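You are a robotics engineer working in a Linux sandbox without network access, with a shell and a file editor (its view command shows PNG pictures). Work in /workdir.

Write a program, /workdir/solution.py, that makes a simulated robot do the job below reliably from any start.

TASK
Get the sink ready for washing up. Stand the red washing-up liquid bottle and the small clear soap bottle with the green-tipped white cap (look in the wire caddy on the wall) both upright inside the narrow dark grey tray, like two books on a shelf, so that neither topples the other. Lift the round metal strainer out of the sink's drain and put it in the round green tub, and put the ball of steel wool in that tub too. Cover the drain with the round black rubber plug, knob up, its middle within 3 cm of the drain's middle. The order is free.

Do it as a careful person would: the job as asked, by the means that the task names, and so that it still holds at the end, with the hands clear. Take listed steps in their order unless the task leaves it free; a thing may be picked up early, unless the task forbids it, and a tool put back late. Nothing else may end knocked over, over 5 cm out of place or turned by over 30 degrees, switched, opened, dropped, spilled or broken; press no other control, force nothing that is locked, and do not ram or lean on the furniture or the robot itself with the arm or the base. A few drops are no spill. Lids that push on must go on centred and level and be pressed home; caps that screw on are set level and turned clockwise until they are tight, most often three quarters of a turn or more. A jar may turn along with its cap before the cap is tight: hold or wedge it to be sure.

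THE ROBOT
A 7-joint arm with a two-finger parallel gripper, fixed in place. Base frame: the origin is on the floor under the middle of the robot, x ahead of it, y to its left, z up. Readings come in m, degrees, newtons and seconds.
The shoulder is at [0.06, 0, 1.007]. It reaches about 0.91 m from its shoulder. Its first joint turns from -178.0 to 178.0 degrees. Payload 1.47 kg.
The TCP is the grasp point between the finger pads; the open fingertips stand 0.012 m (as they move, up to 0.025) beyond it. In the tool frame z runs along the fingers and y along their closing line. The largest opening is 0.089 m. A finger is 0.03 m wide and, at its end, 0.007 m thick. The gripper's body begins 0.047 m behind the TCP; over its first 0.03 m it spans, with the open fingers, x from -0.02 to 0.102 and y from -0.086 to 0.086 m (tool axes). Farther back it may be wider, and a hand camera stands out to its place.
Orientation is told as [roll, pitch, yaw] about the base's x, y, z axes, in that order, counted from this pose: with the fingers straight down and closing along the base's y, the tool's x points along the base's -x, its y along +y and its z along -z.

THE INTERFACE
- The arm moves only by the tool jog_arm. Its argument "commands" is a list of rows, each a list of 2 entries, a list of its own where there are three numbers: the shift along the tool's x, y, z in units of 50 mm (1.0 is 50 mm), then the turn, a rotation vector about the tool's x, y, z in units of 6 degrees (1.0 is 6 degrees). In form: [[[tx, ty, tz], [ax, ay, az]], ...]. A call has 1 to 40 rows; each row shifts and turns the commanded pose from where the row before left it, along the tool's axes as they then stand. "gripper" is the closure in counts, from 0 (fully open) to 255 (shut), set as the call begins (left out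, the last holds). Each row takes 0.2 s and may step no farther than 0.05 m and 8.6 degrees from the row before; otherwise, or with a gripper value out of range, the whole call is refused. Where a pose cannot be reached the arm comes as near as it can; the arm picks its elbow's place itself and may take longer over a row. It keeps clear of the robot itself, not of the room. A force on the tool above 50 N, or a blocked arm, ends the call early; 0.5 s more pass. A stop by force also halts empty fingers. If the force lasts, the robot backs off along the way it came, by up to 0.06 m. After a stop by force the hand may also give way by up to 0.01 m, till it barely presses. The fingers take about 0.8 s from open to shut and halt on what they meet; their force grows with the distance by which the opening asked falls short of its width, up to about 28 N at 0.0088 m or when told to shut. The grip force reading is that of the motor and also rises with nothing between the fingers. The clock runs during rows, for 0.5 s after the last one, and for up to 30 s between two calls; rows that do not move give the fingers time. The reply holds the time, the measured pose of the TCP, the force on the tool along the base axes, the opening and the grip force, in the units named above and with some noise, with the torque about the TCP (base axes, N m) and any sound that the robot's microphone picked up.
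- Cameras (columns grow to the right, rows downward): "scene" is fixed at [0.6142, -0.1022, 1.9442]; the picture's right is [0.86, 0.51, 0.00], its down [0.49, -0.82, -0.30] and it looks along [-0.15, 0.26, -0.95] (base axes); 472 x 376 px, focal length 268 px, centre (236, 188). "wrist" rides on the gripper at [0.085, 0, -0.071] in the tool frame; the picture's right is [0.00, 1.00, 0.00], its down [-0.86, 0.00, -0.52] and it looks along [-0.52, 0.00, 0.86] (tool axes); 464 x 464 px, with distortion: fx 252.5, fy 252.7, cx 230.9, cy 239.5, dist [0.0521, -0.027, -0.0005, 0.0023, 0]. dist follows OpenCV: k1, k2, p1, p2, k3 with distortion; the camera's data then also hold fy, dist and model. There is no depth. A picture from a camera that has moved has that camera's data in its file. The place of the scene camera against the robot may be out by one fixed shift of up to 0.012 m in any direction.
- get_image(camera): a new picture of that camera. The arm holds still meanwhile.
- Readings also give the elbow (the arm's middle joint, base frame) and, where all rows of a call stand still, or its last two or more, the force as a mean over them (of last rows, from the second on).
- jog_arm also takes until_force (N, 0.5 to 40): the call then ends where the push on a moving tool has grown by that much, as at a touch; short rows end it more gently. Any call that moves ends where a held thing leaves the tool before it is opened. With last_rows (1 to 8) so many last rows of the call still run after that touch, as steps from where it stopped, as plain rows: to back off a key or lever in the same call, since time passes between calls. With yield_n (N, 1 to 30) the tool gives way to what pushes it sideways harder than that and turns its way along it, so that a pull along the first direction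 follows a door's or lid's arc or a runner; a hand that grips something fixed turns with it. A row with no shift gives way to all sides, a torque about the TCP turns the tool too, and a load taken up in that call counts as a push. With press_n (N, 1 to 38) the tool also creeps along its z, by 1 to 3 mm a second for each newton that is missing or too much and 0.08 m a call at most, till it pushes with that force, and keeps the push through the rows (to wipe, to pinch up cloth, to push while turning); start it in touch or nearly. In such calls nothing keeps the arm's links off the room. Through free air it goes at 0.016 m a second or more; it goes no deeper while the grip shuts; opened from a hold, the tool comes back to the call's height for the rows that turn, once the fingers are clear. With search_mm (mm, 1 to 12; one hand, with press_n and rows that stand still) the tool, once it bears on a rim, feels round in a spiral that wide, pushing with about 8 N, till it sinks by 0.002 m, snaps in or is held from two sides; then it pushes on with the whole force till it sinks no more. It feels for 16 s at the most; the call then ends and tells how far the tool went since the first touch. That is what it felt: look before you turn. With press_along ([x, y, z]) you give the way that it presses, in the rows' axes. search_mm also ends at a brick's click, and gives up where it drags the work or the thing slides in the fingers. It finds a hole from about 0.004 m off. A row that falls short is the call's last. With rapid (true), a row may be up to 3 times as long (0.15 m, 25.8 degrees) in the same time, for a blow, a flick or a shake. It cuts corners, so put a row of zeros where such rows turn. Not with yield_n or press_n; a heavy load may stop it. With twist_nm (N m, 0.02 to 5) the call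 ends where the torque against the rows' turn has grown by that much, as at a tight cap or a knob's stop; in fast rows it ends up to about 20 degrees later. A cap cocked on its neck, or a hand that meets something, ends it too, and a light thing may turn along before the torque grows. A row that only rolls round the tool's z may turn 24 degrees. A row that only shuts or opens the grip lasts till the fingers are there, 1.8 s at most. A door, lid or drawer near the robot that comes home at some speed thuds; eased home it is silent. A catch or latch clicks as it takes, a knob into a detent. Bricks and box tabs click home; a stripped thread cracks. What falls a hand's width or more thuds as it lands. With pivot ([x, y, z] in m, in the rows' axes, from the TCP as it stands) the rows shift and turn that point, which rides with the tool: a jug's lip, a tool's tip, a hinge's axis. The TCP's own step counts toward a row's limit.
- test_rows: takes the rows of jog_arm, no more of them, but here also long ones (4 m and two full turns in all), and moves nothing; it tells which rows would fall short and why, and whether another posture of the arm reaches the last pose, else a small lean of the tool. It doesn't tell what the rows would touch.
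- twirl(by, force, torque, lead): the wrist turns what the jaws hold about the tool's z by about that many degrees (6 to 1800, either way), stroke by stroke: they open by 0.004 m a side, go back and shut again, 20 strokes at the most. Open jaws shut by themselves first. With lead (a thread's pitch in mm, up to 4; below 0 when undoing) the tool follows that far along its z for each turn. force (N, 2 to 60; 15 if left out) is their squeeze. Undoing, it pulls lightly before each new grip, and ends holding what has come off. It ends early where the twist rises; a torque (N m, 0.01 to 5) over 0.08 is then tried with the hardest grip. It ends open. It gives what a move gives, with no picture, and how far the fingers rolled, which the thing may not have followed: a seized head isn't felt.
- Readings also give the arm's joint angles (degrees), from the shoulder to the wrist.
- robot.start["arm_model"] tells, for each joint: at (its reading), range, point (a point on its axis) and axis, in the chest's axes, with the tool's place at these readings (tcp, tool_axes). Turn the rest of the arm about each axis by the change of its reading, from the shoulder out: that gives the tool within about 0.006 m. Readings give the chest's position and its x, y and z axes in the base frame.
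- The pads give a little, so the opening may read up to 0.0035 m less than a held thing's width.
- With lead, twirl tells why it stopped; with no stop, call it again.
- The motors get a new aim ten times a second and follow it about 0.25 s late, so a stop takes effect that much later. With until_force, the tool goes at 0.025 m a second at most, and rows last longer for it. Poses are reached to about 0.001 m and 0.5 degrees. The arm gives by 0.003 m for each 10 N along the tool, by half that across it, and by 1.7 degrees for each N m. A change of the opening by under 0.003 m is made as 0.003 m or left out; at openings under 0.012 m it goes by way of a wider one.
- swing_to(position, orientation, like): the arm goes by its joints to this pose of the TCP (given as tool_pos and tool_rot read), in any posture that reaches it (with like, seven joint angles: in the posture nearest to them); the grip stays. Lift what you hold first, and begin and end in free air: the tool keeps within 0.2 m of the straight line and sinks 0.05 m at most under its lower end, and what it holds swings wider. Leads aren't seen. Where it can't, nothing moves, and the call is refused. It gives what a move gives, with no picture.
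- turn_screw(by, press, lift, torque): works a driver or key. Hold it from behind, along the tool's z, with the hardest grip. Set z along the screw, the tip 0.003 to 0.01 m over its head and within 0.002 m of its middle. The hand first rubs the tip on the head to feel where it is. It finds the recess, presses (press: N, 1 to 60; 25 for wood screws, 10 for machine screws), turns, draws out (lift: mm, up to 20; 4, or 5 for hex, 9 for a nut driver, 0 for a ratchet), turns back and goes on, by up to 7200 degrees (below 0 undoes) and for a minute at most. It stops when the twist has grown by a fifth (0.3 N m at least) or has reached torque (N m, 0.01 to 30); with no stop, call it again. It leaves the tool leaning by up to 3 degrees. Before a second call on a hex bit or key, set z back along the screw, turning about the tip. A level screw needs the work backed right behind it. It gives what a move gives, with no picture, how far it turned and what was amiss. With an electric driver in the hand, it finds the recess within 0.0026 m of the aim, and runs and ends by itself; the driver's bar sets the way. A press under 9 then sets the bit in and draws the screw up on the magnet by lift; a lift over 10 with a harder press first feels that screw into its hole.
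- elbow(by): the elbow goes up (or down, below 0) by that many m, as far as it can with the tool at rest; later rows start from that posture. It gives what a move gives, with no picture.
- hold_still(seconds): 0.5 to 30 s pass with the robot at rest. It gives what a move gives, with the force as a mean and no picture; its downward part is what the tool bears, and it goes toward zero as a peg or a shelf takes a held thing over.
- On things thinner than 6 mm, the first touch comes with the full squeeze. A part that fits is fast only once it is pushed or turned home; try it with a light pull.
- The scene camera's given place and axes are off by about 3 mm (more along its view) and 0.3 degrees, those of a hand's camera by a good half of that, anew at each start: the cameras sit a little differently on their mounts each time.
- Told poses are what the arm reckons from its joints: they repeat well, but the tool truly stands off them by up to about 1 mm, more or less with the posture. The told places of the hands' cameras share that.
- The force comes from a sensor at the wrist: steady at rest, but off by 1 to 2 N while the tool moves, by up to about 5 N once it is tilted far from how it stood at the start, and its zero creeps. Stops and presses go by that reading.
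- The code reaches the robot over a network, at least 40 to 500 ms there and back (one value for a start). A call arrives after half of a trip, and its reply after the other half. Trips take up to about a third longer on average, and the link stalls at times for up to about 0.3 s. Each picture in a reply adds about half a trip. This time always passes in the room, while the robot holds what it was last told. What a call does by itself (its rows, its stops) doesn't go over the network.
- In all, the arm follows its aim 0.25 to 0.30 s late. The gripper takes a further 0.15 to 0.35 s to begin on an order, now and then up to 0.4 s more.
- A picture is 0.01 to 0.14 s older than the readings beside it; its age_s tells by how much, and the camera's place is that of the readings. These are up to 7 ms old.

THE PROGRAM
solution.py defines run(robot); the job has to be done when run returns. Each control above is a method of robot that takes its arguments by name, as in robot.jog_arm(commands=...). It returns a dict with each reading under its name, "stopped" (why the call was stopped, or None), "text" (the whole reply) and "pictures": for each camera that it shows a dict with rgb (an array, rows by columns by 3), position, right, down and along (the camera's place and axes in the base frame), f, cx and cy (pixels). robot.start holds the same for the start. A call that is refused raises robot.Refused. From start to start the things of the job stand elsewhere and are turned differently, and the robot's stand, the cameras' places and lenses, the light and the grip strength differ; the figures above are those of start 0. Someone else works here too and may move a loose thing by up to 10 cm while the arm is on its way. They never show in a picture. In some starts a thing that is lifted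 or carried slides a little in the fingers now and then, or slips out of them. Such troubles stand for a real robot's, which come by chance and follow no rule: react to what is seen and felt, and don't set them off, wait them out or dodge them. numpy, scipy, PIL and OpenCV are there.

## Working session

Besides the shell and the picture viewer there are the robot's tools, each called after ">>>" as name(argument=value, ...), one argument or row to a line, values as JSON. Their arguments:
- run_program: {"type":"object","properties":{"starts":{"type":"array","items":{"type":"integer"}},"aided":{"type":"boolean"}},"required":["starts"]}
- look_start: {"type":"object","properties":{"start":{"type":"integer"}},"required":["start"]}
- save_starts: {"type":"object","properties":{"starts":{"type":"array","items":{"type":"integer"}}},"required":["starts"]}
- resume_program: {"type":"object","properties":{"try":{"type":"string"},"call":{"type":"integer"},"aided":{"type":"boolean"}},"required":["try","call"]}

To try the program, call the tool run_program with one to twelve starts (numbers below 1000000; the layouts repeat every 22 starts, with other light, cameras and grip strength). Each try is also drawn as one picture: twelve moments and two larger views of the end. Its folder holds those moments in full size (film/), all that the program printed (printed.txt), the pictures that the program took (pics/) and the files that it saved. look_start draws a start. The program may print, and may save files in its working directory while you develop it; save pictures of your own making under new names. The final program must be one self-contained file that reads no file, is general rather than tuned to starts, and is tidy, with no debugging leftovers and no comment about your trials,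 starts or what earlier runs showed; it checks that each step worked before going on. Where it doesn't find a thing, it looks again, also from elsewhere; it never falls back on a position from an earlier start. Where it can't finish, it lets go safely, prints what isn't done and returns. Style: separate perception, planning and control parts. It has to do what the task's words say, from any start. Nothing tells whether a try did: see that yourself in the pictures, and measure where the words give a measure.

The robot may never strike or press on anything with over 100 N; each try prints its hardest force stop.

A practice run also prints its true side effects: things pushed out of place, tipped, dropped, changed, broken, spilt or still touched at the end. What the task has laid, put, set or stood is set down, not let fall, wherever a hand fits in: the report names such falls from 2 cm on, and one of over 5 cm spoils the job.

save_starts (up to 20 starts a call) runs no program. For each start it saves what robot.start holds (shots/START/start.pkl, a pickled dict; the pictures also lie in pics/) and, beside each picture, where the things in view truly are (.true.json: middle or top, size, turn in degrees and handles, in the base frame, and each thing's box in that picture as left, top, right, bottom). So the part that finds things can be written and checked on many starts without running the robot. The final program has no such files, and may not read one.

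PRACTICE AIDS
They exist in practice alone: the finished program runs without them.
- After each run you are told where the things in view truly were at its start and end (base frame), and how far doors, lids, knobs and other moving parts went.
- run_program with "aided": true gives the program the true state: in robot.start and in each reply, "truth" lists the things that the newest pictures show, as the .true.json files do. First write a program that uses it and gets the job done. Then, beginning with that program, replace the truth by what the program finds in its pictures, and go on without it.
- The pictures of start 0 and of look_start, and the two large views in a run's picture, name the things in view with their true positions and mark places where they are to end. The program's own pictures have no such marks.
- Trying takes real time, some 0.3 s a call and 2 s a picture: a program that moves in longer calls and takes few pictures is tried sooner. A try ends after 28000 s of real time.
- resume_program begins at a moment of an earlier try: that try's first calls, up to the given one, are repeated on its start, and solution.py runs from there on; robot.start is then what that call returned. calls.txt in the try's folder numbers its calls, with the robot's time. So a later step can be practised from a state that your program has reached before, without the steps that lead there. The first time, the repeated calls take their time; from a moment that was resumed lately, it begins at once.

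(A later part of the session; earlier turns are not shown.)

View /workdir/view/a.png

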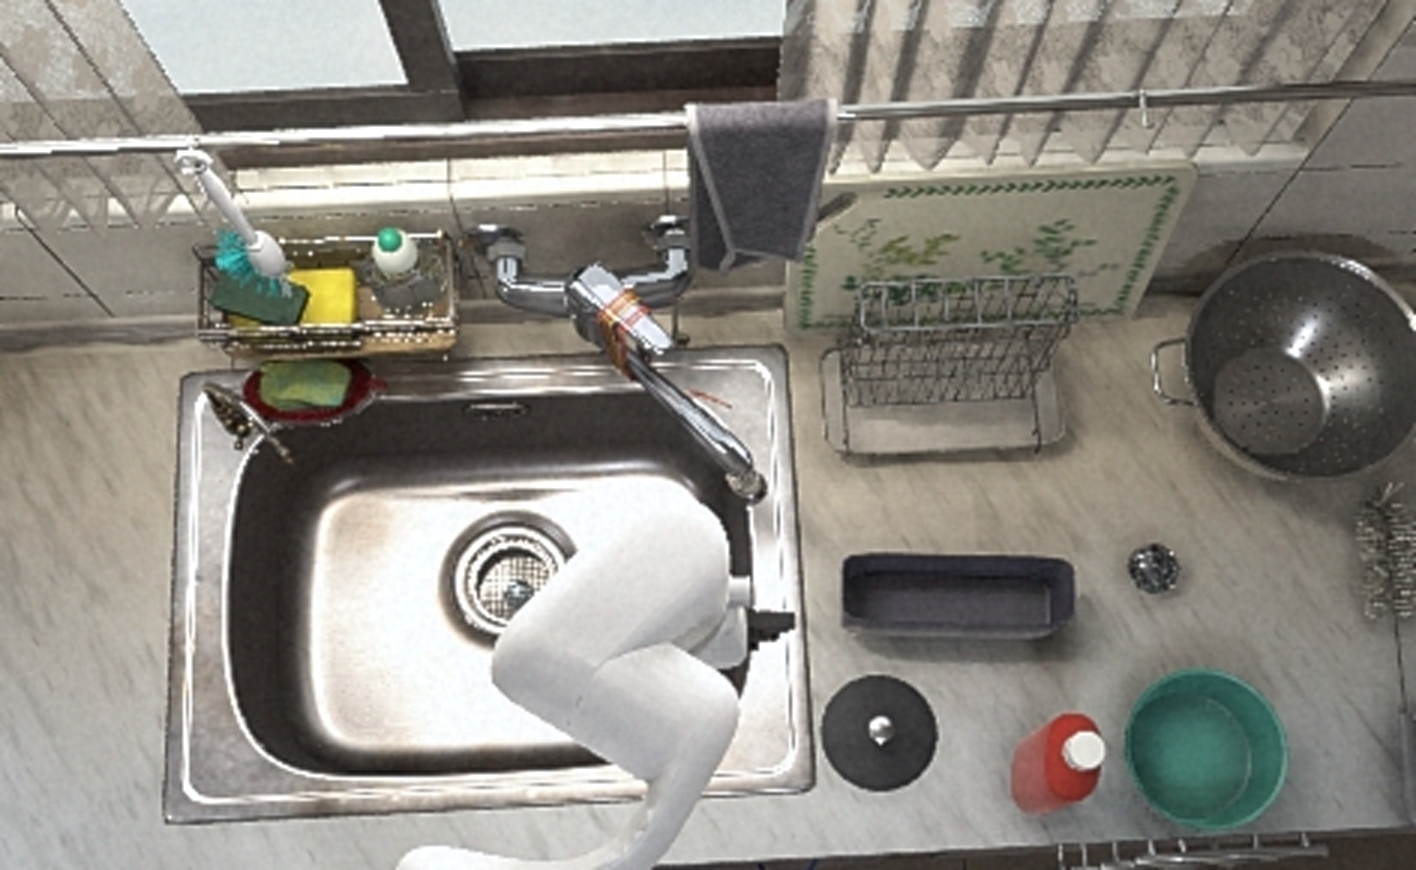

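View /workdir/view/b.png

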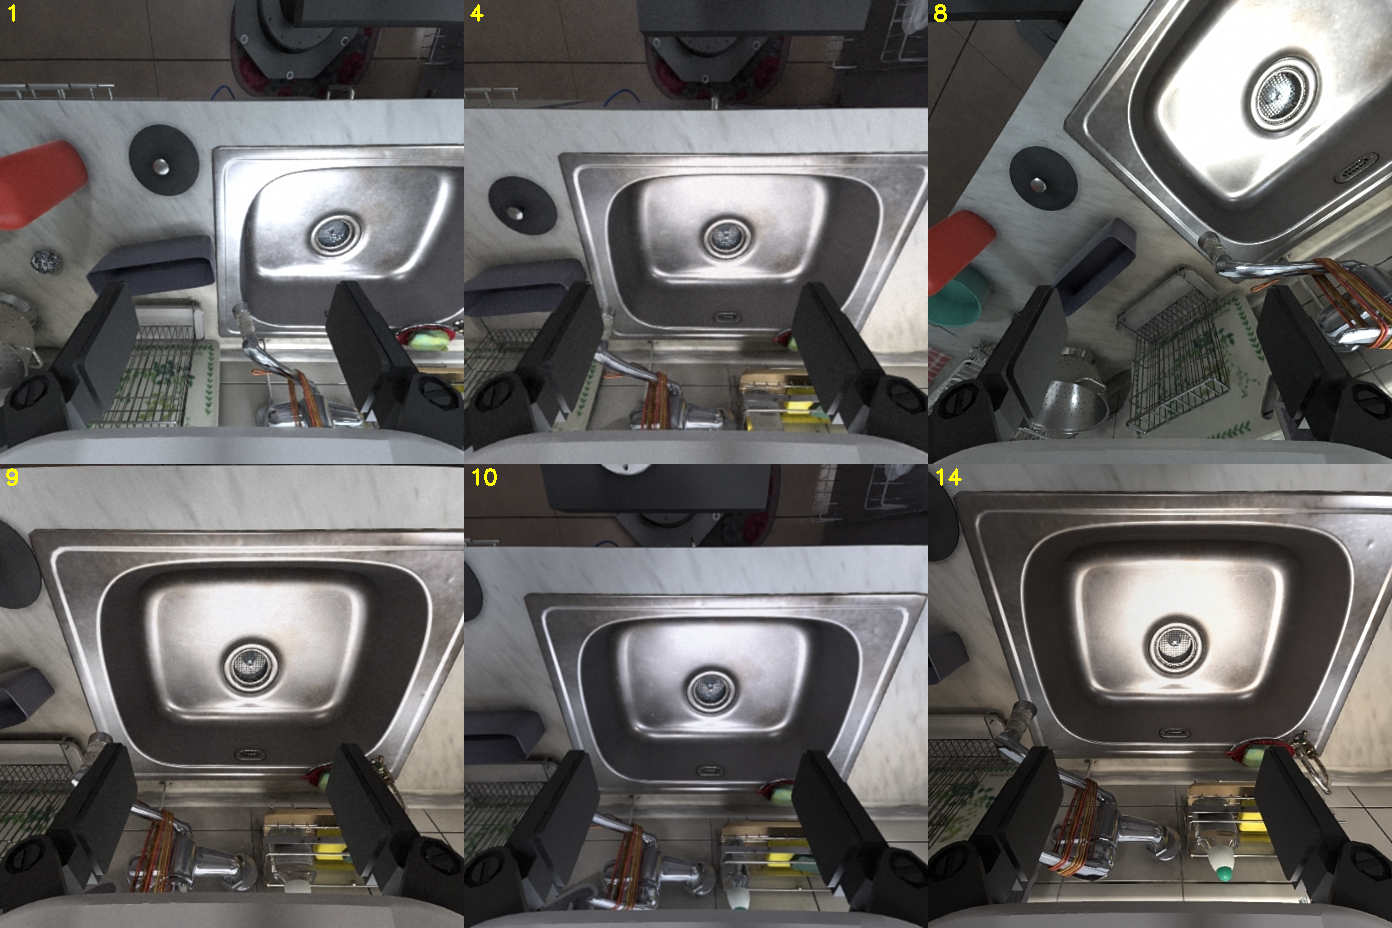

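```bash
cd /workdir; cat > dev/explib.py <<'E'
import numpy as np, pickle, time
from scipy.spatial.transform import Rotation as Rot
R0=np.diag([-1.,1,-1])
def rot_of(rpy): return Rot.from_euler('xyz',rpy,degrees=True).as_matrix()@R0
def rpy_of(R): return Rot.from_matrix(R@R0).as_euler('xyz',degrees=True)
def Rz(a): return Rot.from_euler('z',a,degrees=True).as_matrix()
def Ry(a): return Rot.from_euler('y',a,degrees=True).as_matrix()
def tool(yaw=0,tilt=0,spin=0): return Rz(yaw)@Ry(-tilt)@Rz(spin)@R0
class Arm:
    def __init__(s,robot):
        s.r=robot; s.last=robot.start; s.log=[]
    @property
    def p(s): return np.array(s.last['tool_pos'])
    @property
    def R(s): return rot_of(s.last['tool_rot'])
    def rows(s,p,R,step=0.04,turn=7.):
        p0,Ra=s.p,s.R
        rv=Rot.from_matrix(Ra.T@R).as_rotvec()
        n=max(1,int(np.ceil(max(np.linalg.norm(p-p0)/step,np.degrees(np.linalg.norm(rv))/turn))))
        out=[]
        for i in range(n):
            Ri=Ra@Rot.from_rotvec(rv*i/n).as_matrix()
            out.append([(Ri.T@(p-p0)/n/0.05).tolist(),(np.degrees(rv)/n/6).tolist()])
        return out
    def move(s,p,R=None,step=0.04,turn=7.,**kw):
        p=np.array(p,float); R=s.R if R is None else R
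        rows=s.rows(p,R,step,turn)
        for i in range(0,len(rows),40):
            t=time.time()
            s.last=s.r.jog_arm(commands=rows[i:i+40],**kw)
            if s.last['stopped']: break
        s.show('move err %s'%np.round((s.p-p)*1000,1))
        return s.last
    def show(s,m):
        L=s.last
        print(m,'t',L['time'],L['tool_pos'],L['tool_rot'],'F',L['wrist_force'],'w',L['grip_width'],L['gripper_force'],'q',L['joint angles'],L['stopped'],list(L.get('pictures',{})))
    def grip(s,g,n=5):
        s.last=s.r.jog_arm(commands=[[[0,0,0],[0,0,0]]]*n,gripper=g); s.show('grip %d'%g)
    def snap(s,name,cam='wrist'):
        r=s.r.get_image(camera=cam)
        pickle.dump(r,open(name+'.pkl','wb'))
        return r
E
cat dev/explib.py > solution.py; cat >> solution.py <<'E'
def run(robot):
    a=Arm(robot)
    D=np.array([0.597,0.047,0])
    a.move(D+[-0.2,0,1.15],tool()); print(a.last['text']); print(a.last.keys())
    r=a.snap('sink0'); print(r.keys(), r['text'])
    a.move(D+[-0.03,0,1.0],tool()); a.snap('dr0')
    a.move(D+[0,0,0.8],tool()); a.snap('dr1')
    a.move(D+[0,0,0.72],tool(),until_force=10); a.snap('dr2')
    a.move(D+[0,0,0.685],tool(),until_force=10); a.snap('dr3'); a.snap('dr3s','scene')
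    a.move(D+[-0.03,0,1.0],tool())
    a.move(D+[0.0,0.053,1.15],tool(0,20)); a.snap('soap0')
    a.move(D+[0.08,0.053,1.12],tool(0,30)); a.snap('soap1')
    a.move(D+[0.11,0.053,1.10],tool(0,45)); a.snap('soap2'); a.snap('soap2s','scene')
    a.move(D+[0.06,0.0,1.15],tool(25,25)); a.snap('soap3')
    a.move(D+[0.06,0.10,1.15],tool(-25,25)); a.snap('soap4')
    a.move(D+[-0.1,0.053,1.2],tool(0,50)); a.snap('wall0')
    a.move(D+[-0.15,-0.2,1.15],tool(0,0))
    a.move([0.50,-0.378,1.1],tool(0,0)); a.snap('tray0')
    a.move([0.536,-0.378,1.0],tool(0,0)); a.snap('tray1')
    a.move([0.40,-0.33,1.1],tool(0,0))
    a.move([0.354,-0.348,0.92],tool(0,0)); a.snap('plug0')
    a.move([0.354,-0.348,0.87],tool(0,0),until_force=10); a.snap('plug1')
    a.move([0.354,-0.36,0.9],tool(-90,20)); a.snap('red0')
    a.move([0.354,-0.35,1.12],tool(-90,0)); a.snap('red1')
    a.move([0.358,-0.505,1.12],tool(-90,0)); a.snap('red2')
    a.move([0.358,-0.505,1.07],tool(-80,0)); a.snap('red3')
    a.move([0.45,-0.62,1.10],tool(-60,0)); a.snap('tub0')
    a.move([0.55,-0.61,0.93],tool(-30,0)); a.snap('wool0')
E
```

```text
(no output)
```

>>> run_program(
  starts=[1],
  aided=true,
)

```text
start 1: the program ran to its end; ended at 58 s after 47 calls; force stops 0; side effects: none; picture: runs/003_start1/film.png
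truly, at the start (base frame, m): washing-up liquid bottle middle [0.358, -0.505, 0.921], turned 10.0 degrees; door tray top [0.536, -0.378, 0.824], turned 99.0 degrees; dish soap bottle middle [0.795, 0.1, 0.995], turned -90.0 degrees; drain strainer middle [0.597, 0.047, 0.629], turned -90.0 degrees; small plastic tub middle [0.384, -0.685, 0.852], turned -33.0 degrees; steel scourer middle [0.55, -0.61, 0.835], turned -90.0 degrees; sink plug middle [0.354, -0.348, 0.835], turned -67.0 degrees; plug hole top [0.597, 0.047, 0.654], turned -90.0 degrees; cap of the red washing-up liquid bottle middle [0.358, -0.505, 1.018], turned 10.0 degrees; rubber band end middle [0.679, -0.184, 0.985]; storage tray middle [0.536, -0.378, 0.861], turned 99.0 degrees; swivel spout middle [0.676, -0.157, 0.958], turned to 41.0 degrees (shut 41.0, open 0.0); rubber band middle [0.716, -0.12, 1.026]; rubber band middle [0.719, -0.117, 1.025]; rubber band middle [0.724, -0.113, 1.025]; rubber band middle [0.727, -0.11, 1.025]
truly, at the end (base frame, m): washing-up liquid bottle middle [0.358, -0.505, 0.921], turned 10.0 degrees; door tray top [0.536, -0.378, 0.824], turned 99.0 degrees; dish soap bottle middle [0.795, 0.1, 0.995], turned -90.0 degrees; drain strainer middle [0.597, 0.047, 0.629], turned -90.0 degrees; small plastic tub middle [0.384, -0.685, 0.852], turned -33.0 degrees; steel scourer middle [0.55, -0.61, 0.835], turned -90.0 degrees; sink plug middle [0.354, -0.348, 0.835], turned -67.0 degrees; plug hole top [0.597, 0.047, 0.654], turned -90.0 degrees; cap of the red washing-up liquid bottle middle [0.358, -0.505, 1.018], turned 10.0 degrees; storage tray middle [0.536, -0.378, 0.861], turned 99.0 degrees; bottle brush middle [0.43, -0.85, 0.852], turned 0.0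 degrees; wire utensil holder middle [0.722, -0.422, 0.935], turned -90.0 degrees; colander middle [0.7, -0.76, 0.882], turned -90.0 degrees; cutting board middle [0.828, -0.45, 0.949], turned -90.0 degrees
truly, parts that move: swivel spout turns from 41 (shut) to 0 (open) degrees: 41 at the start, 41 to 41 on the way, 41 at the end; mixer lever turns from 0 (shut) to 24 (open) degrees: -0 at the start, -0 to -0 on the way, -0 at the end; filter tap knob turns from 0 (shut) to 90 (open) degrees: -0 at the start, -0 to -0 on the way, -0 at the end; hot-cold swing of the mixer lever turns from 41 (shut) to -41 (open) degrees: 41 at the start, 41 to 41 on the way, 41 at the end
6.7] None []
move err [-0.2  0.7  0. ] t 23.6 [0.6568, 0.0477, 1.15] [-0.6, -25.5, 25.4] F [0.0, 0.5, 0.1] w 0.0889 0.1 q [-113.2, -21.7, 98.4, 86.7, 37.9, 70.2, 137.6] None []
move err [  0.  -15.4   0.6] t 25.9 [0.657, 0.1316, 1.1506] [-0.4, -24.9, -17.3] F [0.0, 0.2, -0.2] w 0.0889 0.0 q [-117.9, -73.6, 53.7, 76.0, 81.9, 103.4, 175.5] None []
move err [ 0.1 -1.  -0.7] t 27.9 [0.4971, 0.099, 1.1993] [0.7, -50.1, -0.6] F [0.1, 0.5, -0.8] w 0.0889 0.1 q [-89.3, -89.7, 34.7, 128.0, 86.5, 93.8, 142.5] None []
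move err [ 0.5 -0.1  1. ] t 30.5 [0.4475, -0.1531, 1.151] [0.1, 0.2, 0.4] F [0.4, 0.4, -0.4] w 0.0889 0.0 q [-126.0, -50.4, 57.3, 92.8, 44.5, 112.7, 119.2] None []
move err [-0.1  0.   0.1] t 34.0 [0.4999, -0.378, 1.1001] [-0.3, 0.3, -0.3] F [0.2, 0.5, -0.8] w 0.0889 0.0 q [-49.3, 24.0, 13.1, 63.8, -5.7, 92.8, 142.7] None []
move err [ 0.5 -0.2  2.1] t 36.4 [0.5365, -0.3782, 1.0021] [0.1, -0.2, 0.0] F [0.0, 0.5, 0.0] w 0.0889 0.1 q [-47.1, 27.7, 12.0, 74.7, -5.4, 78.1, 144.6] None []
move err [-0.8 -0.3 -1.7] t 38.3 [0.3992, -0.3303, 1.0983] [0.1, -0.3, 0.0] F [-0.3, 0.2, -0.2] w 0.0889 0.1 q [-52.8, -0.8, 8.3, 96.3, 0.4, 84.4, 135.5] None []
move err [ 0.5 -0.5  0.9] t 40.8 [0.3545, -0.3485, 0.9209] [-0.1, 0.2, 0.0] F [-0.1, 0.6, 0.0] w 0.0889 0.0 q [-53.8, 0.5, 4.1, 124.3, -0.3, 55.3, 130.5] None []
move err [-0.5  0.1  0. ] t 43.9 [0.3535, -0.3479, 0.87] [-0.1, 0.2, 0.0] F [-0.1, 0.3, 0.0] w 0.0889 0.0 q [-53.3, 4.8, 3.6, 128.4, -0.7, 46.9, 130.7] None []
move err [-0.1 -0.2  0.2] t 49.3 [0.3539, -0.3602, 0.9002] [0.1, -20.0, -90.0] F [0.0, 0.2, 0.2] w 0.0889 0.0 q [39.8, 77.6, -102.3, 132.7, 74.3, 70.5, 175.5] None []
move err [-0.9 -0.8 -0.2] t 51.5 [0.3531, -0.3508, 1.1198] [0.2, -0.2, -89.9] F [0.1, -0.2, 0.2] w 0.0889 0.2 q [11.5, 64.2, -123.9, 90.0, 60.1, 119.9, 175.2] None []
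move err [-1.2 58.3 -1.7] t 53.9 [0.3568, -0.4467, 1.1183] [0.0, 0.1, -89.8] F [-0.1, 0.2, 0.0] w 0.0889 0.1 q [-18.6, 73.7, -132.0, 68.8, 87.7, 134.5, 175.2] None []
move err [-0.8  0.3  0.7] t 55.3 [0.3572, -0.5047, 1.0707] [-0.1, 0.1, -79.8] F [-0.4, 0.0, 0.3] w 0.0889 0.1 q [-25.1, 76.0, -126.3, 63.4, 92.9, 128.5, 167.7] None []
move err [-63.5  79.1 -21.2] t 56.7 [0.3865, -0.5409, 1.0788] [0.1, -0.1, -73.7] F [-0.1, 0.6, 0.2] w 0.0889 0.0 q [-37.5, 65.4, -110.8, 36.4, 90.9, 121.7, 175.5] None []
move err [-140.4   60.2  126.3] t 58.0 [0.4096, -0.5498, 1.0563] [0.0, -0.1, -66.8] F [-0.2, 0.4, 0.1] w 0.0889 0.0 q [-43.7, 65.5, -106.4, 24.9, 93.9, 118.8, 175.7] None []
```

```bash
cd /workdir; ls runs/003_start1 runs/003_start1/film | tr '\n' ' '; head -c 4500 runs/003_start1/printed.txt; cat > dev/mp.py <<'E'
import pickle,sys,cv2,numpy as np
# usage: mp.py out cols scale dir names...
out,cols,sc,d=sys.argv[1],int(sys.argv[2]),float(sys.argv[3]),sys.argv[4]
ims=[]
for n in sys.argv[5:]:
    r=pickle.load(open(f'{d}/{n}.pkl','rb'))
    p=list(r['pictures'].values())[0]
    im=np.zeros((464,472,3),np.uint8); a=p['rgb'][:,:,::-1]; im[:a.shape[0],:a.shape[1]]=a
    im=cv2.resize(im,None,fx=sc,fy=sc,interpolation=cv2.INTER_CUBIC); cv2.putText(im,n,(5,20),0,0.7,(0,255,255),2); ims.append(im)
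while len(ims)%cols: ims.append(ims[0]*0)
cv2.imwrite(out,np.vstack([np.hstack(ims[i:i+cols]) for i in range(0,len(ims),cols)]))
E
python3 dev/mp.py view/a.png 2 1.5 runs/003_start1 dr1 dr3 soap1 soap2;python3 dev/mp.py view/b.png 3 1 runs/003_start1 soap0 soap3 wall0 tray0 tray1 plug1 red0 red1 red3
```

```text
runs/003_start1: calls.txt dr0.pkl dr1.pkl dr2.pkl dr3.pkl dr3s.pkl film film.png pics plug0.pkl plug1.pkl printed.txt red0.pkl red1.pkl red2.pkl red3.pkl sink0.pkl soap0.pkl soap1.pkl soap2.pkl soap2s.pkl soap3.pkl soap4.pkl solution.py tray0.pkl tray1.pkl tub0.pkl wall0.pkl wool0.pkl  runs/003_start1/film: 00_0s.png 01_7s.png 02_13s.png 03_14s.png 04_20s.png 05_22s.png 06_28s.png 07_34s.png 08_41s.png 09_49s.png 10_55s.png 11_58s.png move err [ 1.3 -0.4 -0.2] t 2.3 [0.3983, 0.0466, 1.1498] [-0.1, 0.0, -0.1] F [0.3, 0.7, 0.2] w 0.0889 0.0 q [-28.4, -27.5, 25.3, 109.7, 11.4, 95.4, 175.6] None []
time: 2.3
tool_pos: [0.3983, 0.0466, 1.1498]
tool_rot: [-0.1, 0.0, -0.1]
wrist_force: [0.3, 0.7, 0.2]
ft_torque: [-0.09, 0.02, 0.02]
grip_width: 0.0889
gripper_force: 0.0
joint angles: [-28.4, -27.5, 25.3, 109.7, 11.4, 95.4, 175.6]
elbow: [-0.0111, 0.0642, 1.2888]
joints allow a turn about the tool's z of: [0.0, -360.0]
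chest position: [0.0, -0.0, 1.0071]
chest axes: [[1.0, 0.0, -0.0001], [0.0, 1.0, 0.0], [0.0001, 0.0, 1.0]]
dict_keys(['stopped', 'text', 'time', 'tool_pos', 'tool_rot', 'wrist_force', 'ft_torque', 'grip_width', 'gripper_force', 'joint angles', 'elbow', "joints allow a turn about the tool's z of", 'chest position', 'chest axes', 'truth', 'pictures'])
dict_keys(['stopped', 'text', 'taken', 'truth', 'pictures']) taken
move err [-0.7  1.4  0. ] t 4.6 [0.5663, 0.0484, 1.0] [0.0, 0.1, 0.0] F [0.3, 0.8, -0.1] w 0.0889 0.0 q [-106.4, -23.4, 100.5, 102.7, 23.9, 74.3, 168.1] None []
move err [-0.1 -0.5  0.3] t 6.8 [0.5969, 0.0465, 0.8003] [0.0, 0.1, -0.1] F [0.2, 0.6, 0.2] w 0.0889 0.0 q [-123.6, -44.6, 120.4, 108.7, 47.1, 55.7, 154.6] None []
move err [ 0.4  0.8 -0.1] t 11.1 [0.5974, 0.0478, 0.7199] [0.0, 0.0, -0.1] F [0.4, 0.4, 0.2] w 0.0889 0.0 q [-129.0, -52.5, 128.9, 107.6, 55.1, 48.8, 150.6] None []
move err [ 0.4 -0.1 -0.1] t 13.5 [0.5974, 0.0469, 0.6849] [0.0, 0.0, 0.4] F [0.5, 0.4, 0.1] w 0.0889 0.1 q [-131.9, -55.7, 133.2, 106.3, 57.7, 45.5, 148.8] None []
move err [-1.6 -0.4  0.1] t 16.4 [0.5654, 0.0466, 1.0001] [0.0, -0.2, -0.1] F [0.6, 0.5, 0.1] w 0.0889 0.1 q [-104.1, -29.0, 94.7, 102.8, 29.9, 76.3, 163.8] None []
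move err [ 0.3 -0.4  0.6] t 18.1 [0.5973, 0.0996, 1.1506] [0.2, -19.9, -0.4] F [0.1, 0.3, 0.1] w 0.0889 0.1 q [-87.9, -31.1, 76.3, 93.1, 34.3, 74.9, 168.6] None []
move err [-0.2  0.  -0.1] t 19.6 [0.6768, 0.1, 1.1199] [-0.1, -29.7, 0.1] F [0.4, 0.3, -0.4] w 0.0889 0.0 q [-101.6, -34.1, 90.8, 92.7, 41.2, 58.4, 165.3] None []
move err [ 0.7 -0.2  0.4] t 21.2 [0.7077, 0.0998, 1.1004] [0.3, -45.1, 0.0] F [0.2, 0.2, -0.2] w 0.0889 0.1 q [-97.6, -34.4, 94.0, 104.2, 52.5, 32.8, 156.7] None []
move err [-0.2  0.7  0. ] t 23.6 [0.6568, 0.0477, 1.15] [-0.6, -25.5, 25.4] F [0.0, 0.5, 0.1] w 0.0889 0.1 q [-113.2, -21.7, 98.4, 86.7, 37.9, 70.2, 137.6] None []
move err [  0.  -15.4   0.6] t 25.9 [0.657, 0.1316, 1.1506] [-0.4, -24.9, -17.3] F [0.0, 0.2, -0.2] w 0.0889 0.0 q [-117.9, -73.6, 53.7, 76.0, 81.9, 103.4, 175.5] None []
move err [ 0.1 -1.  -0.7] t 27.9 [0.4971, 0.099, 1.1993] [0.7, -50.1, -0.6] F [0.1, 0.5, -0.8] w 0.0889 0.1 q [-89.3, -89.7, 34.7, 128.0, 86.5, 93.8, 142.5] None []
move err [ 0.5 -0.1  1. ] t 30.5 [0.4475, -0.1531, 1.151] [0.1, 0.2, 0.4] F [0.4, 0.4, -0.4] w 0.0889 0.0 q [-126.0, -50.4, 57.3, 92.8, 44.5, 112.7, 119.2] None []
move err [-0.1  0.   0.1] t 34.0 [0.4999, -0.378, 1.1001] [-0.3, 0.3, -0.3] F [0.2, 0.5, -0.8] w 0.0889 0.0 q [-49.3, 24.0, 13.1, 63.8, -5.7, 92.8, 142.7] None []
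move err [ 0.5 -0.2  2.1] t 36.4 [0.5365, -0.3782, 1.0021] [0.1, -0.2, 0.0] F [0.0, 0.5, 0.0] w 0.0889 0.1 q [-47.1, 27.7, 12.0, 74.7, -5.4, 78.1, 144.6] None []
move err [-0.8 -0.3 -1.7] t 38.3 [0.3992, -0.3303, 1.0983] [0.1, -0.3, 0.0] F [-0.3, 0.2, -0.2] w 0.0889 0.1 q [-52.8, -0.8, 8.3, 96.3, 0.4, 84.4, 135.5] None []
move err [ 0.5 -0.5  0.9] t 40.8 [0.3545, -0.3485, 0.9209] [-0.1, 0.2, 0.0] F [-0.1, 0.6, 0.0] w 0.0889 0.0 q [-53.8, 0.5, 4.1, 124.3, -0.3, 55.3, 130.5] None []
move err [-0.5  0.1  0. ] t 43.9 [0.3535, -0.3479, 0.87] [-0.1, 0.2, 0.0] F [-0.1, 0.3, 0.0] w 0.0889 0.0 q [-53.3, 4.8, 3.6, 128.4, -0.7, 46.9, 130.7] None []
move err [-0.1 -0.2  0.2] t 49.3 [0.3539, -0.3602, 0.9002] [0.1, -20.0, -90.0] F [0.0, 0.2, 0.2] w 0.0889 0.0 q [39.8, 77.6, -102.3, 132.7, 74.3, 70.5, 175.5] None []
move err [-0.9 -0.8 -0.2] t 51.5 [0.3531, -0.3508, 1.1198] [0.2, -0.2, -89.9] F [0.1, -0.2, 0.2] w 0.0889 0.2 q [11.5, 64.2, -123.9, 90.0, 60.1, 119.9, 175.2] None []
move err [-1.2 58.3 -1.7] t 53.9 [0.3568, -0.4467, 1.1183] [0.0, 0.1, -89.8] F [-0.1, 0.2, 0.0] w 0.0889 0.1 q [-18.6, 73.7, -132.0, 68.8, 87.7, 134.5, 175.2] None []
move err [-0.8  0.3  0.7] t 55.3 [0.3572, -0.5047, 1.0707] [-0.1, 0.1, -79.8] F [-0.4, 0.0, 0.3] w 0.0889 0.1 q [-25.1, 76.0, -126.3, 63.4, 92.9, 128.5, 167.7] None []
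move err [-63.5  79.1 -21.2] t 56.7 [0.3865, -0.5409, 1.0788] [0.1, -0.1, -73.7] F [-0.1, 0.6, 0.2] w 0.0889 0.0 q [-37.5, 65.4, -110.8, 36.4, 
```

View /workdir/view/a.png

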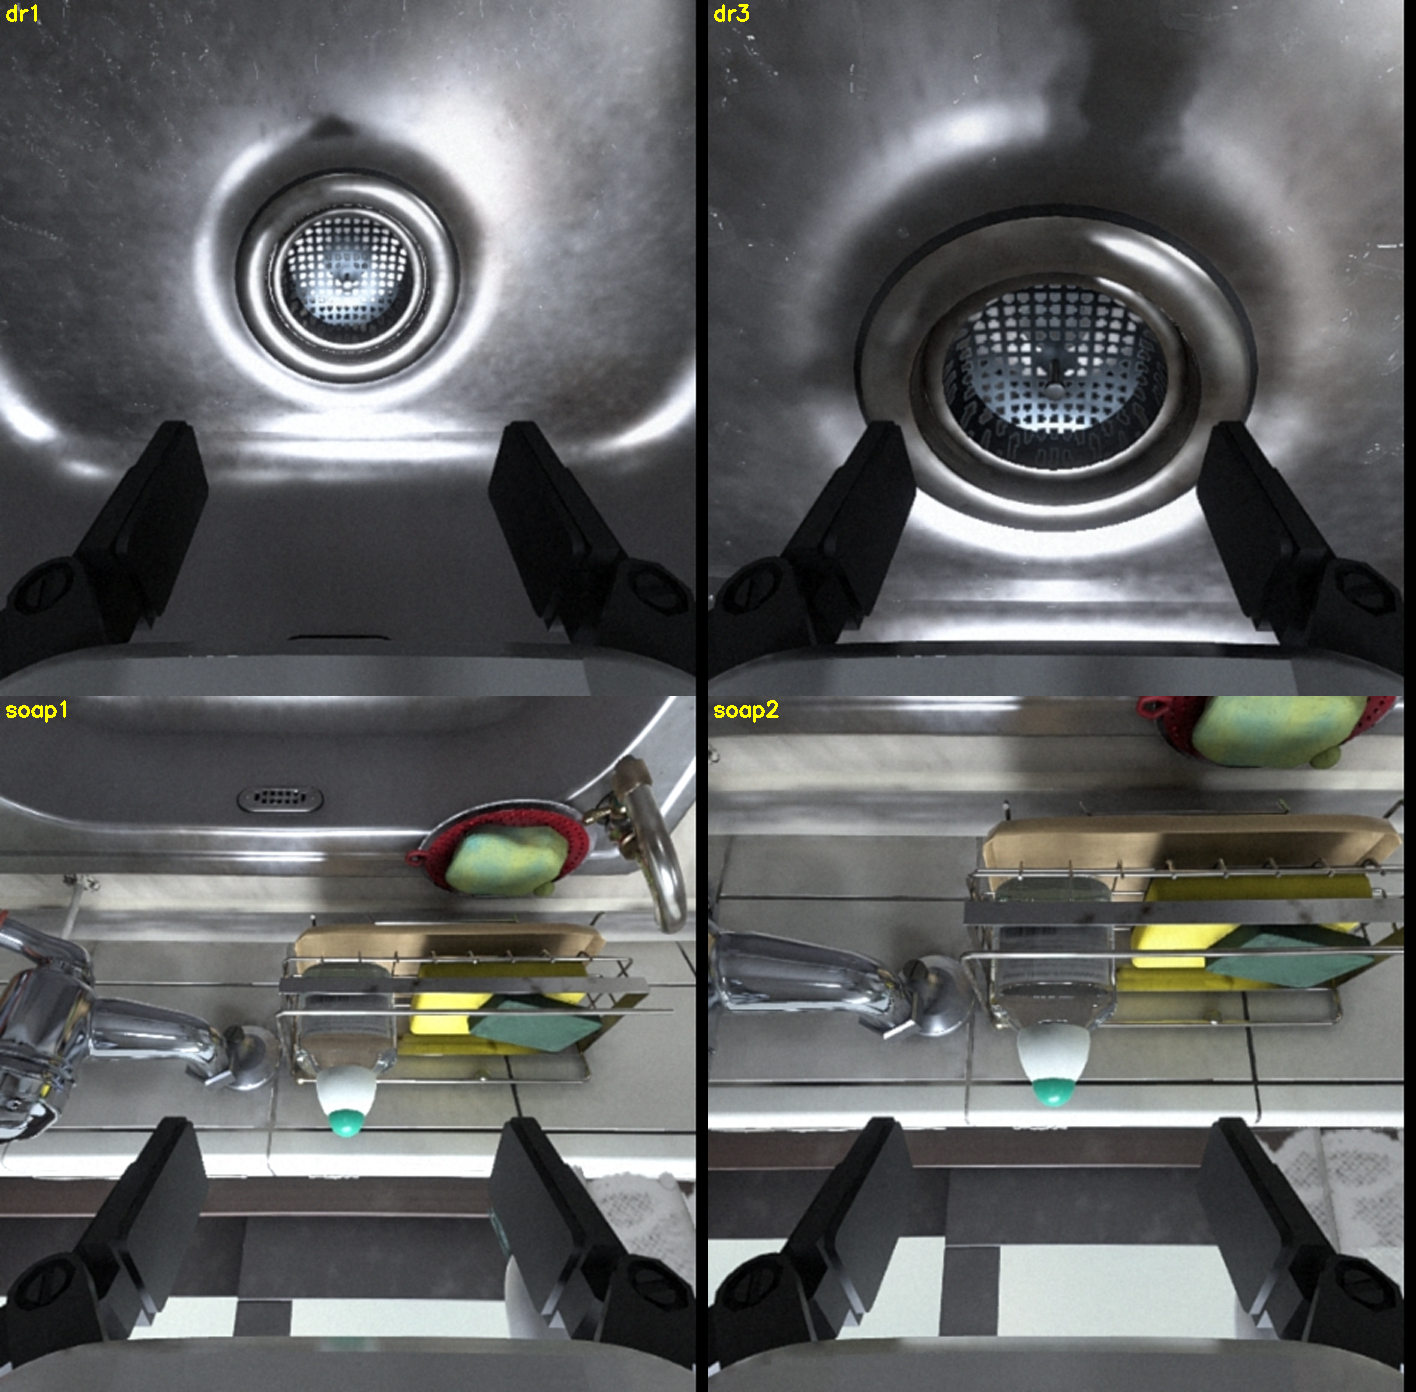

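View /workdir/view/b.png

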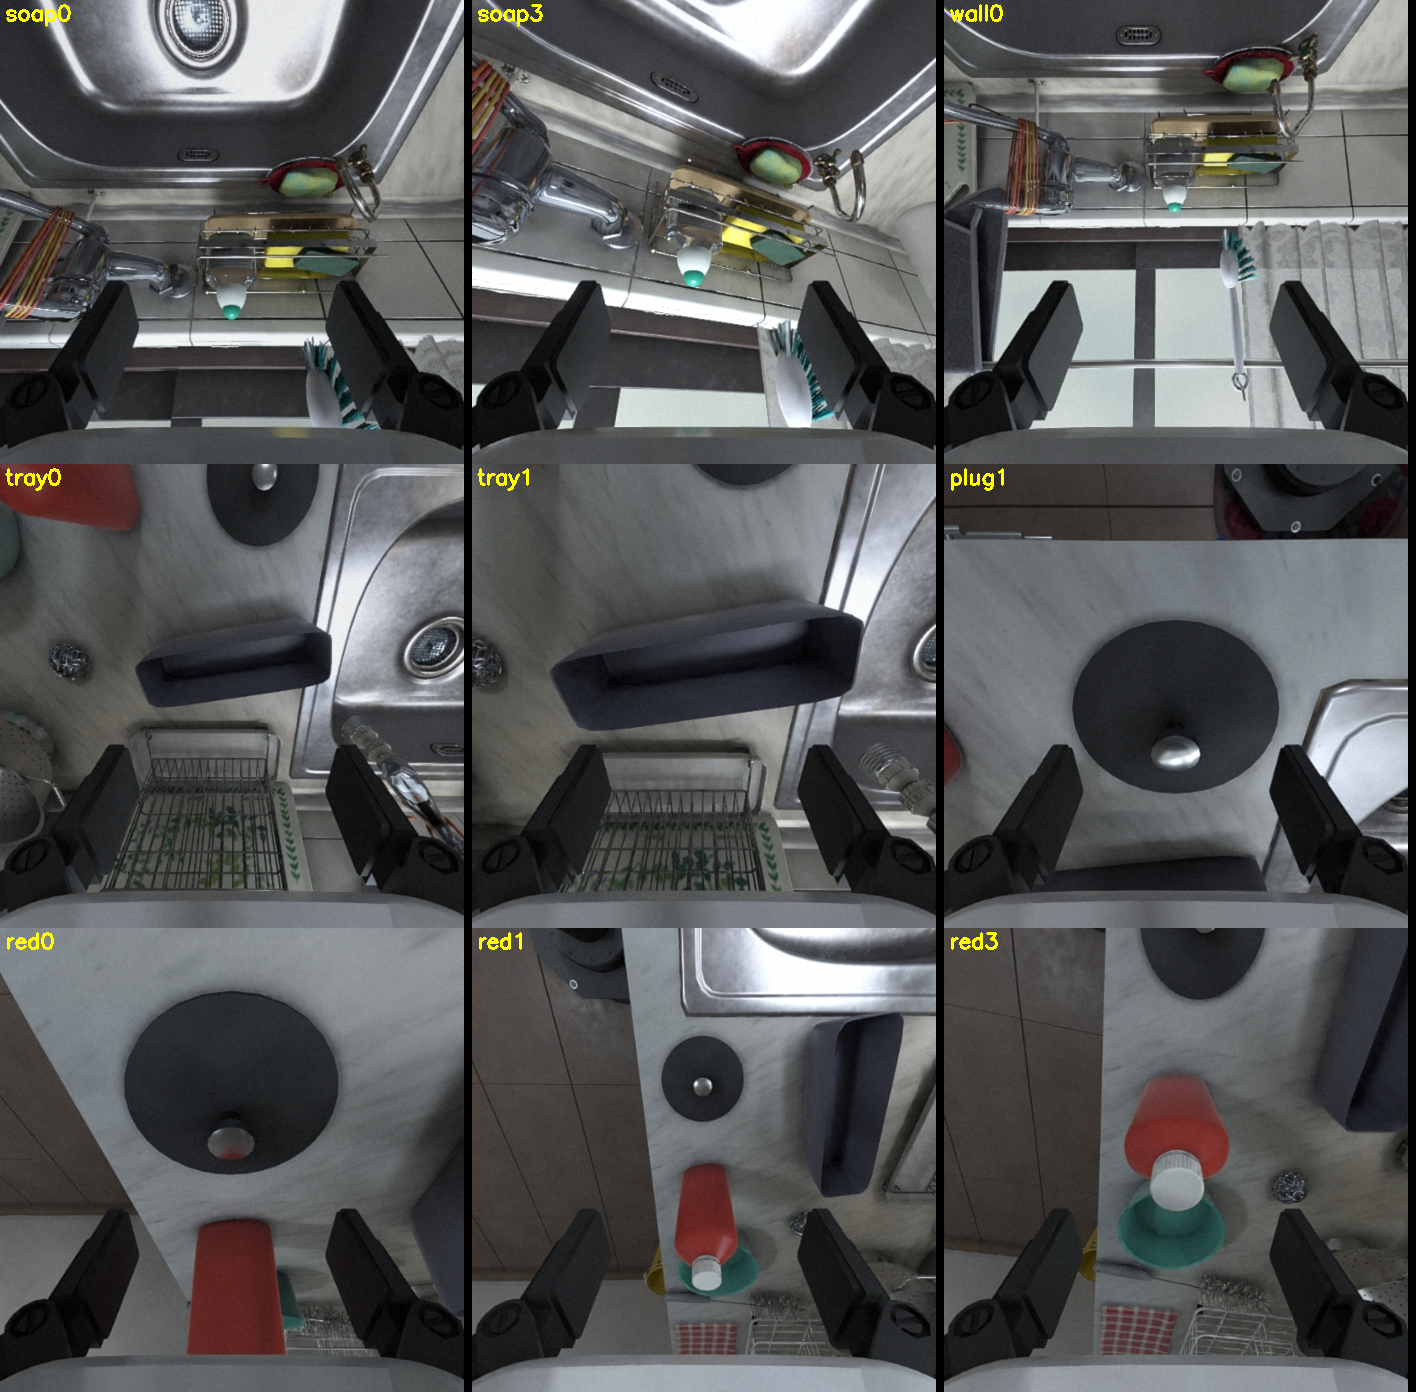

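```bash
cd /workdir; python3 - <<'E'
import cv2,numpy as np,pickle
a=cv2.imread('runs/003_start1/film/04_20s.png'); b=cv2.imread('runs/003_start1/film/05_22s.png'); print(a.shape)
f=cv2.imread('runs/003_start1/film.png'); print(f.shape)
import glob
for n in ['soap1','tray0','red3','dr3','plug1','wall0']:
    r=pickle.load(open(f'runs/003_start1/{n}.pkl','rb'))
    print(n,[(t['name'],t.get('centre'),t.get('size')) for t in r['truth'] if t['name'] not in ('rubber band','rubber band end','washing-up liquid bottle','sink plug','door tray','plug hole','drain strainer','steel scourer','small plastic tub','storage tray','swivel spout')])
E
tail -5 runs/003_start1/calls.txt
```

```text
(400, 640, 3)
(1000, 1280, 3)
soap1 [('dish soap bottle', [0.795, 0.1, 0.995], [0.07, 0.042, 0.103]), ('dish brush', [0.756, 0.189, 1.222], [0.045, 0.028, 0.214]), ('soap bottle cap', [0.795, 0.1, 1.051], [0.032, 0.031, 0.035]), ('mixer lever', [0.75, -0.09, 1.071], None), ('hot-cold swing of the mixer lever', [0.76, -0.081, 1.051], None), ('dish sponge', [0.804, 0.211, 0.958], None), ('scouring pad', [0.804, 0.238, 0.98], None)]
tray0 [('dish soap bottle', [0.795, 0.1, 0.995], [0.07, 0.042, 0.103]), ('cap of the red washing-up liquid bottle', [0.358, -0.505, 1.018], [0.031, 0.031, 0.016]), ('wire utensil holder', [0.722, -0.422, 0.935], [0.248, 0.132, 0.231]), ('microfibre towel', [0.78, -0.227, 1.189], None), ('cutting board', [0.828, -0.45, 0.949], [0.37, 0.26, 0.009])]
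red3 [('dish soap bottle', [0.795, 0.1, 0.995], [0.07, 0.042, 0.103]), ('cap of the red washing-up liquid bottle', [0.358, -0.505, 1.018], [0.031, 0.031, 0.016]), ('wire utensil holder', [0.722, -0.422, 0.935], [0.248, 0.132, 0.231]), ('bottle brush', [0.43, -0.85, 0.852], [0.328, 0.058, 0.065])]
dr3 [('dish soap bottle', [0.795, 0.1, 0.995], [0.07, 0.042, 0.103]), ('soap dish', [0.767, 0.231, 0.83], [0.144, 0.081, 0.015]), ('silicone scrubber', [0.767, 0.22, 0.835], [0.146, 0.071, 0.018]), ('net sponge', [0.767, 0.23, 0.846], None), ('filter tap knob', [0.718, 0.291, 0.856], None), ('drip tray', [0.804, 0.176, 0.922], [0.232, 0.075, 0.013]), ('dish sponge', [0.804, 0.211, 0.958], None), ('scouring pad', [0.804, 0.238, 0.98], None)]
plug1 [('dish soap bottle', [0.795, 0.1, 0.995], [0.07, 0.042, 0.103]), ('cap of the red washing-up liquid bottle', [0.358, -0.505, 1.018], [0.031, 0.031, 0.016]), ('wire utensil holder', [0.722, -0.422, 0.935], [0.248, 0.132, 0.231])]
wall0 [('dish soap bottle', [0.795, 0.1, 0.995], [0.07, 0.042, 0.103]), ('dish brush', [0.756, 0.189, 1.222], [0.045, 0.028, 0.214]), ('soap bottle cap', [0.795, 0.1, 1.051], [0.032, 0.031, 0.035]), ('mixer lever', [0.75, -0.09, 1.071], None), ('hot-cold swing of the mixer lever', [0.76, -0.081, 1.051], None)]
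43 55.4 s get_image
44 56.7 s jog_arm
45 56.9 s get_image
46 58.0 s jog_arm
47 58.2 s get_image
```

View /workdir/runs/003_start1/film.png

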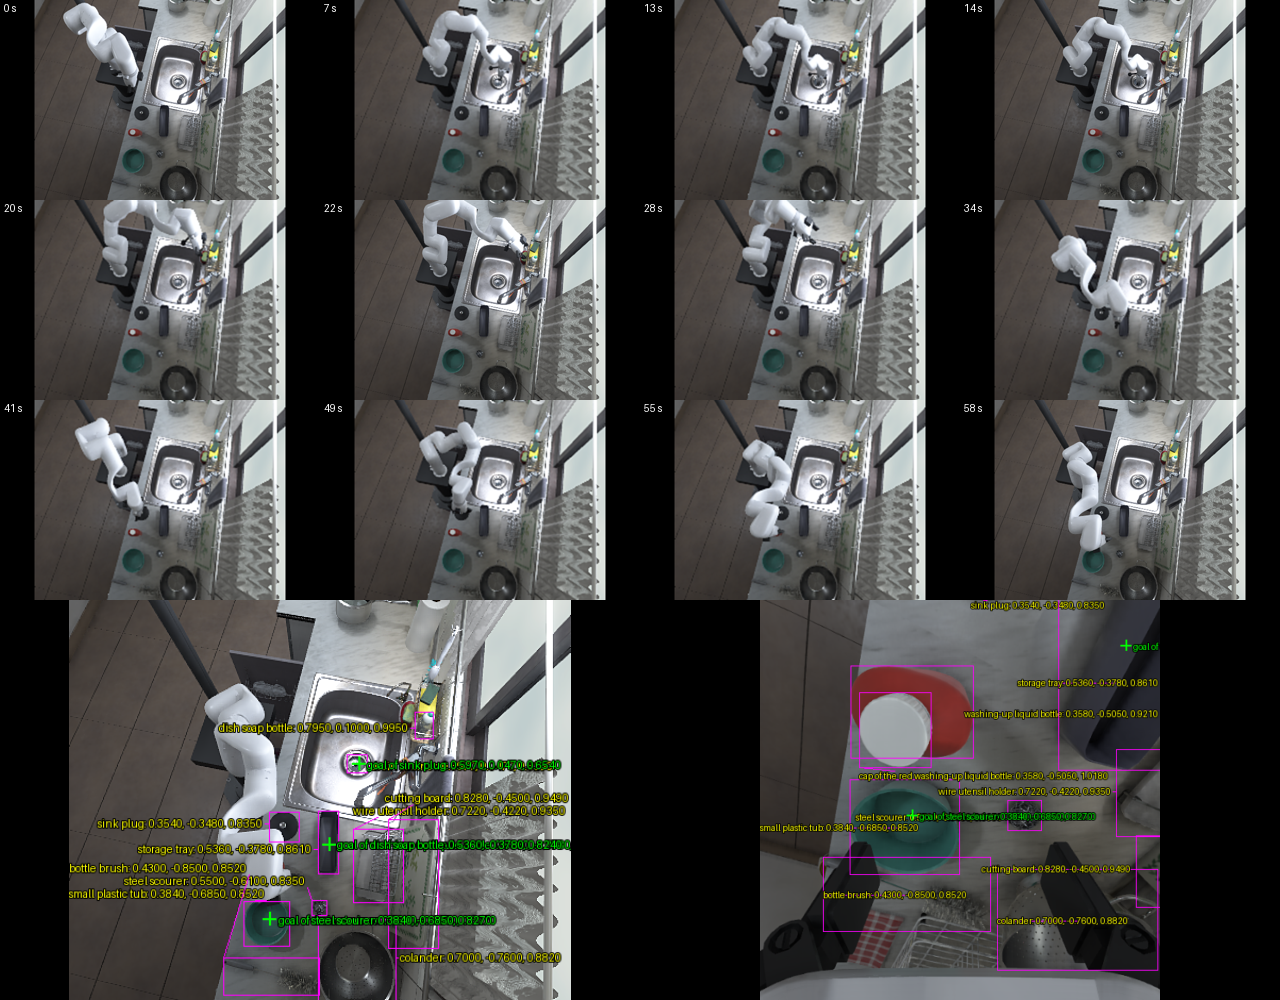

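```bash
cd /workdir; cat > dev/kin.py <<'E'
import numpy as np
from scipy.spatial.transform import Rotation as Rot
def rodr(a,t):
    x,y,z=a; K=np.array([[0,-z,y],[z,0,-x],[-y,x,0]])
    return np.eye(3)+np.sin(t)*K+(1-np.cos(t))*K@K
class Kin:
    def __init__(s,start):
        m=start['arm_model']; C=np.array(start['chest axes']).T; o=np.array(start['chest position'])
        s.at=np.radians(m['at']); s.rng=np.radians(m['range'])
        s.pt=np.array(m['point'])@C.T+o; s.ax=np.array(m['axis'])@C.T; s.ax/=np.linalg.norm(s.ax,axis=1)[:,None]
        s.tcp=C@np.array(m['tcp'])+o; s.R=Rot.from_matrix(C@np.array(m['tool_axes']).T).as_matrix()
    def chain(s,q):
        R=np.eye(3); t=np.zeros(3); P=[];A=[]
        for i in range(7):
            P.append(R@s.pt[i]+t); A.append(R@s.ax[i])
            Ri=rodr(s.ax[i],q[i]-s.at[i]); t=t+R@(s.pt[i]-Ri@s.pt[i]); R=R@Ri
        return np.array(P),np.array(A),R@s.tcp+t,R@s.R
    def ik(s,p,R,q0,pref=None,it=80):
        q=np.array(q0,float)
        for k in range(it):
            P,A,pp,RR=s.chain(q)
            e=np.r_[p-pp,0.25*Rot.from_matrix(R@RR.T).as_rotvec()]
            J=np.vstack([np.cross(A,pp-P).T,0.25*A.T])
            Ji=J.T@np.linalg.inv(J@J.T+1e-4*np.eye(6))
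            dq=Ji@e
            if pref is not None and k<it-10: dq+=(np.eye(7)-Ji@J)@(0.3*pref(q))
            dq*=min(1,0.3/max(1e-9,np.abs(dq).max()))
            q=np.clip(q+dq,s.rng[:,0],s.rng[:,1])
        return q,np.linalg.norm(e)
E
cat > dev/t1.py <<'E'
import sys,pickle; sys.path.insert(0,'dev')
from kin import *; from explib import *
np.set_printoptions(precision=4,suppress=True,linewidth=150)
d=pickle.load(open('shots/1/start.pkl','rb')); k=Kin(d)
P,A,p,R=k.chain(np.zeros(7)); print(P,A,p,R,sep='\n')
print(k.chain(np.radians([-47.1, 27.7, 12.0, 74.7, -5.4, 78.1, 144.6]))[2])
for s in range(22): print(s,pickle.load(open(f'shots/{s}/start.pkl','rb'))['joint angles'])
pref=lambda q:np.array([0,0,-q[2],0,0,0,0])
for p,R in [([.597,.047,.63],tool(0,0,180)),([.597,.047,.63],tool(0,25,180)),([.795,.1,1.05],tool(0,45,180)),([.852,.1,1.12],tool(0,45,180)),([.6,-.61,.84],tool(-48,30,180)),([.63,-.38,1.1],tool(-34,25,180))]:
    q,e=k.ik(np.array(p),R,np.radians([0,0,0,100,0,70,0]),pref); print(p,np.degrees(q).round(1),e, k.chain(q)[0][4])
E
python3 dev/t1.py
```

```text
[[ 0.06   -0.      1.0071]
 [ 0.06   -0.      1.0071]
 [ 0.06   -0.      1.3   ]
 [ 0.1125 -0.      1.3001]
 [ 0.0349 -0.      1.6426]
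 [ 0.0349 -0.      1.6426]
 [-0.041   0.      1.7395]]
[[ 0.      0.      1.    ]
 [ 0.0002  1.      0.    ]
 [-0.0001  0.      1.    ]
 [ 0.0002  1.      0.    ]
 [-0.0001 -0.      1.    ]
 [ 0.0004  1.      0.0001]
 [-0.0001 -0.      1.    ]]
[-0.041   0.0001  1.8893]
[[-1.     -0.0005 -0.0001]
 [ 0.0005 -1.     -0.    ]
 [-0.0001 -0.      1.    ]]
[ 0.5366 -0.378   1.0013]
0 [-112.5, -44.5, 52.4, 88.6, 38.2, 116.6, 129.5]
1 [-35.1, -18.9, -4.6, 101.0, -1.5, 97.9, 140.3]
2 [-31.1, -14.5, -8.3, 82.8, -2.2, 111.5, 140.0]
3 [-71.5, -11.7, 0.1, 83.1, 0.0, 108.6, 108.7]
4 [-87.7, -55.7, 32.1, 110.3, 29.7, 117.3, 126.4]
5 [-31.9, -2.5, -0.4, 89.1, 0.0, 93.4, 147.7]
6 [-100.9, -38.5, 44.2, 87.4, 29.7, 118.8, 131.6]
7 [-37.9, -17.6, 5.5, 92.4, 1.7, 105.2, 147.8]
8 [46.1, -6.3, 0.8, 86.3, 0.1, 100.0, -133.1]
9 [86.0, -41.0, -40.9, 108.7, -26.2, 103.0, -133.4]
10 [65.4, -40.3, -22.0, 110.6, -14.8, 107.0, -136.0]
11 [-99.2, -44.8, 43.4, 87.5, 35.2, 122.9, 135.6]
12 [-36.0, -17.4, 2.2, 89.1, 0.7, 108.2, 146.2]
13 [-82.3, -41.3, 41.3, 105.4, 27.0, 106.2, 139.2]
14 [79.2, -36.3, -48.0, 97.2, -27.4, 107.1, -151.2]
15 [64.0, -40.8, -22.4, 111.0, -15.1, 107.0, -137.8]
16 [-36.5, -18.6, 2.7, 97.7, 0.9, 100.9, 146.2]
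17 [-88.5, -50.5, 31.7, 94.7, 30.5, 126.9, 132.4]
18 [-101.4, -41.2, 43.6, 91.6, 30.7, 117.1, 129.4]
19 [-36.8, -21.5, 1.9, 89.6, 0.7, 111.8, 145.3]
20 [-96.8, -45.6, 43.2, 85.3, 36.8, 125.2, 139.7]
21 [-37.9, -13.7, 4.8, 81.7, 1.2, 111.7, 147.3]
[0.597, 0.047, 0.63] [  4.9  49.    0.1 107.5  -0.1  23.5   5.1] 3.5194591819669456e-16 [0.5214 0.0402 0.8768]
[0.597, 0.047, 0.63] [  8.5  50.   -1.2 124.8   7.1 -19.6   0.7] 4.2700869215565694e-16 [0.4239 0.0461 0.8216]
[0.795, 0.1, 1.05] [  8.1  25.3  -0.   89.9 -16.2  20.9  21. ] 4.893760800338028e-16 [0.5704 0.0728 1.1744]
[0.852, 0.1, 1.12] [ 8.3 38.1  0.  58.6 -9.4 39.  13.2] 3.553452115054115e-16 [0.6253 0.0826 1.2422]
[0.6, -0.61, 0.84] [-48.5  62.3  -0.   53.7   0.5  33.9  -0.9] 3.8137521283876914e-16 [ 0.4743 -0.4687  1.0158]
[0.63, -0.38, 1.1] [-33.6  23.   -0.   74.1  -0.2  58.    0.4] 4.508333754821742e-16 [ 0.4862 -0.2837  1.2916]
```

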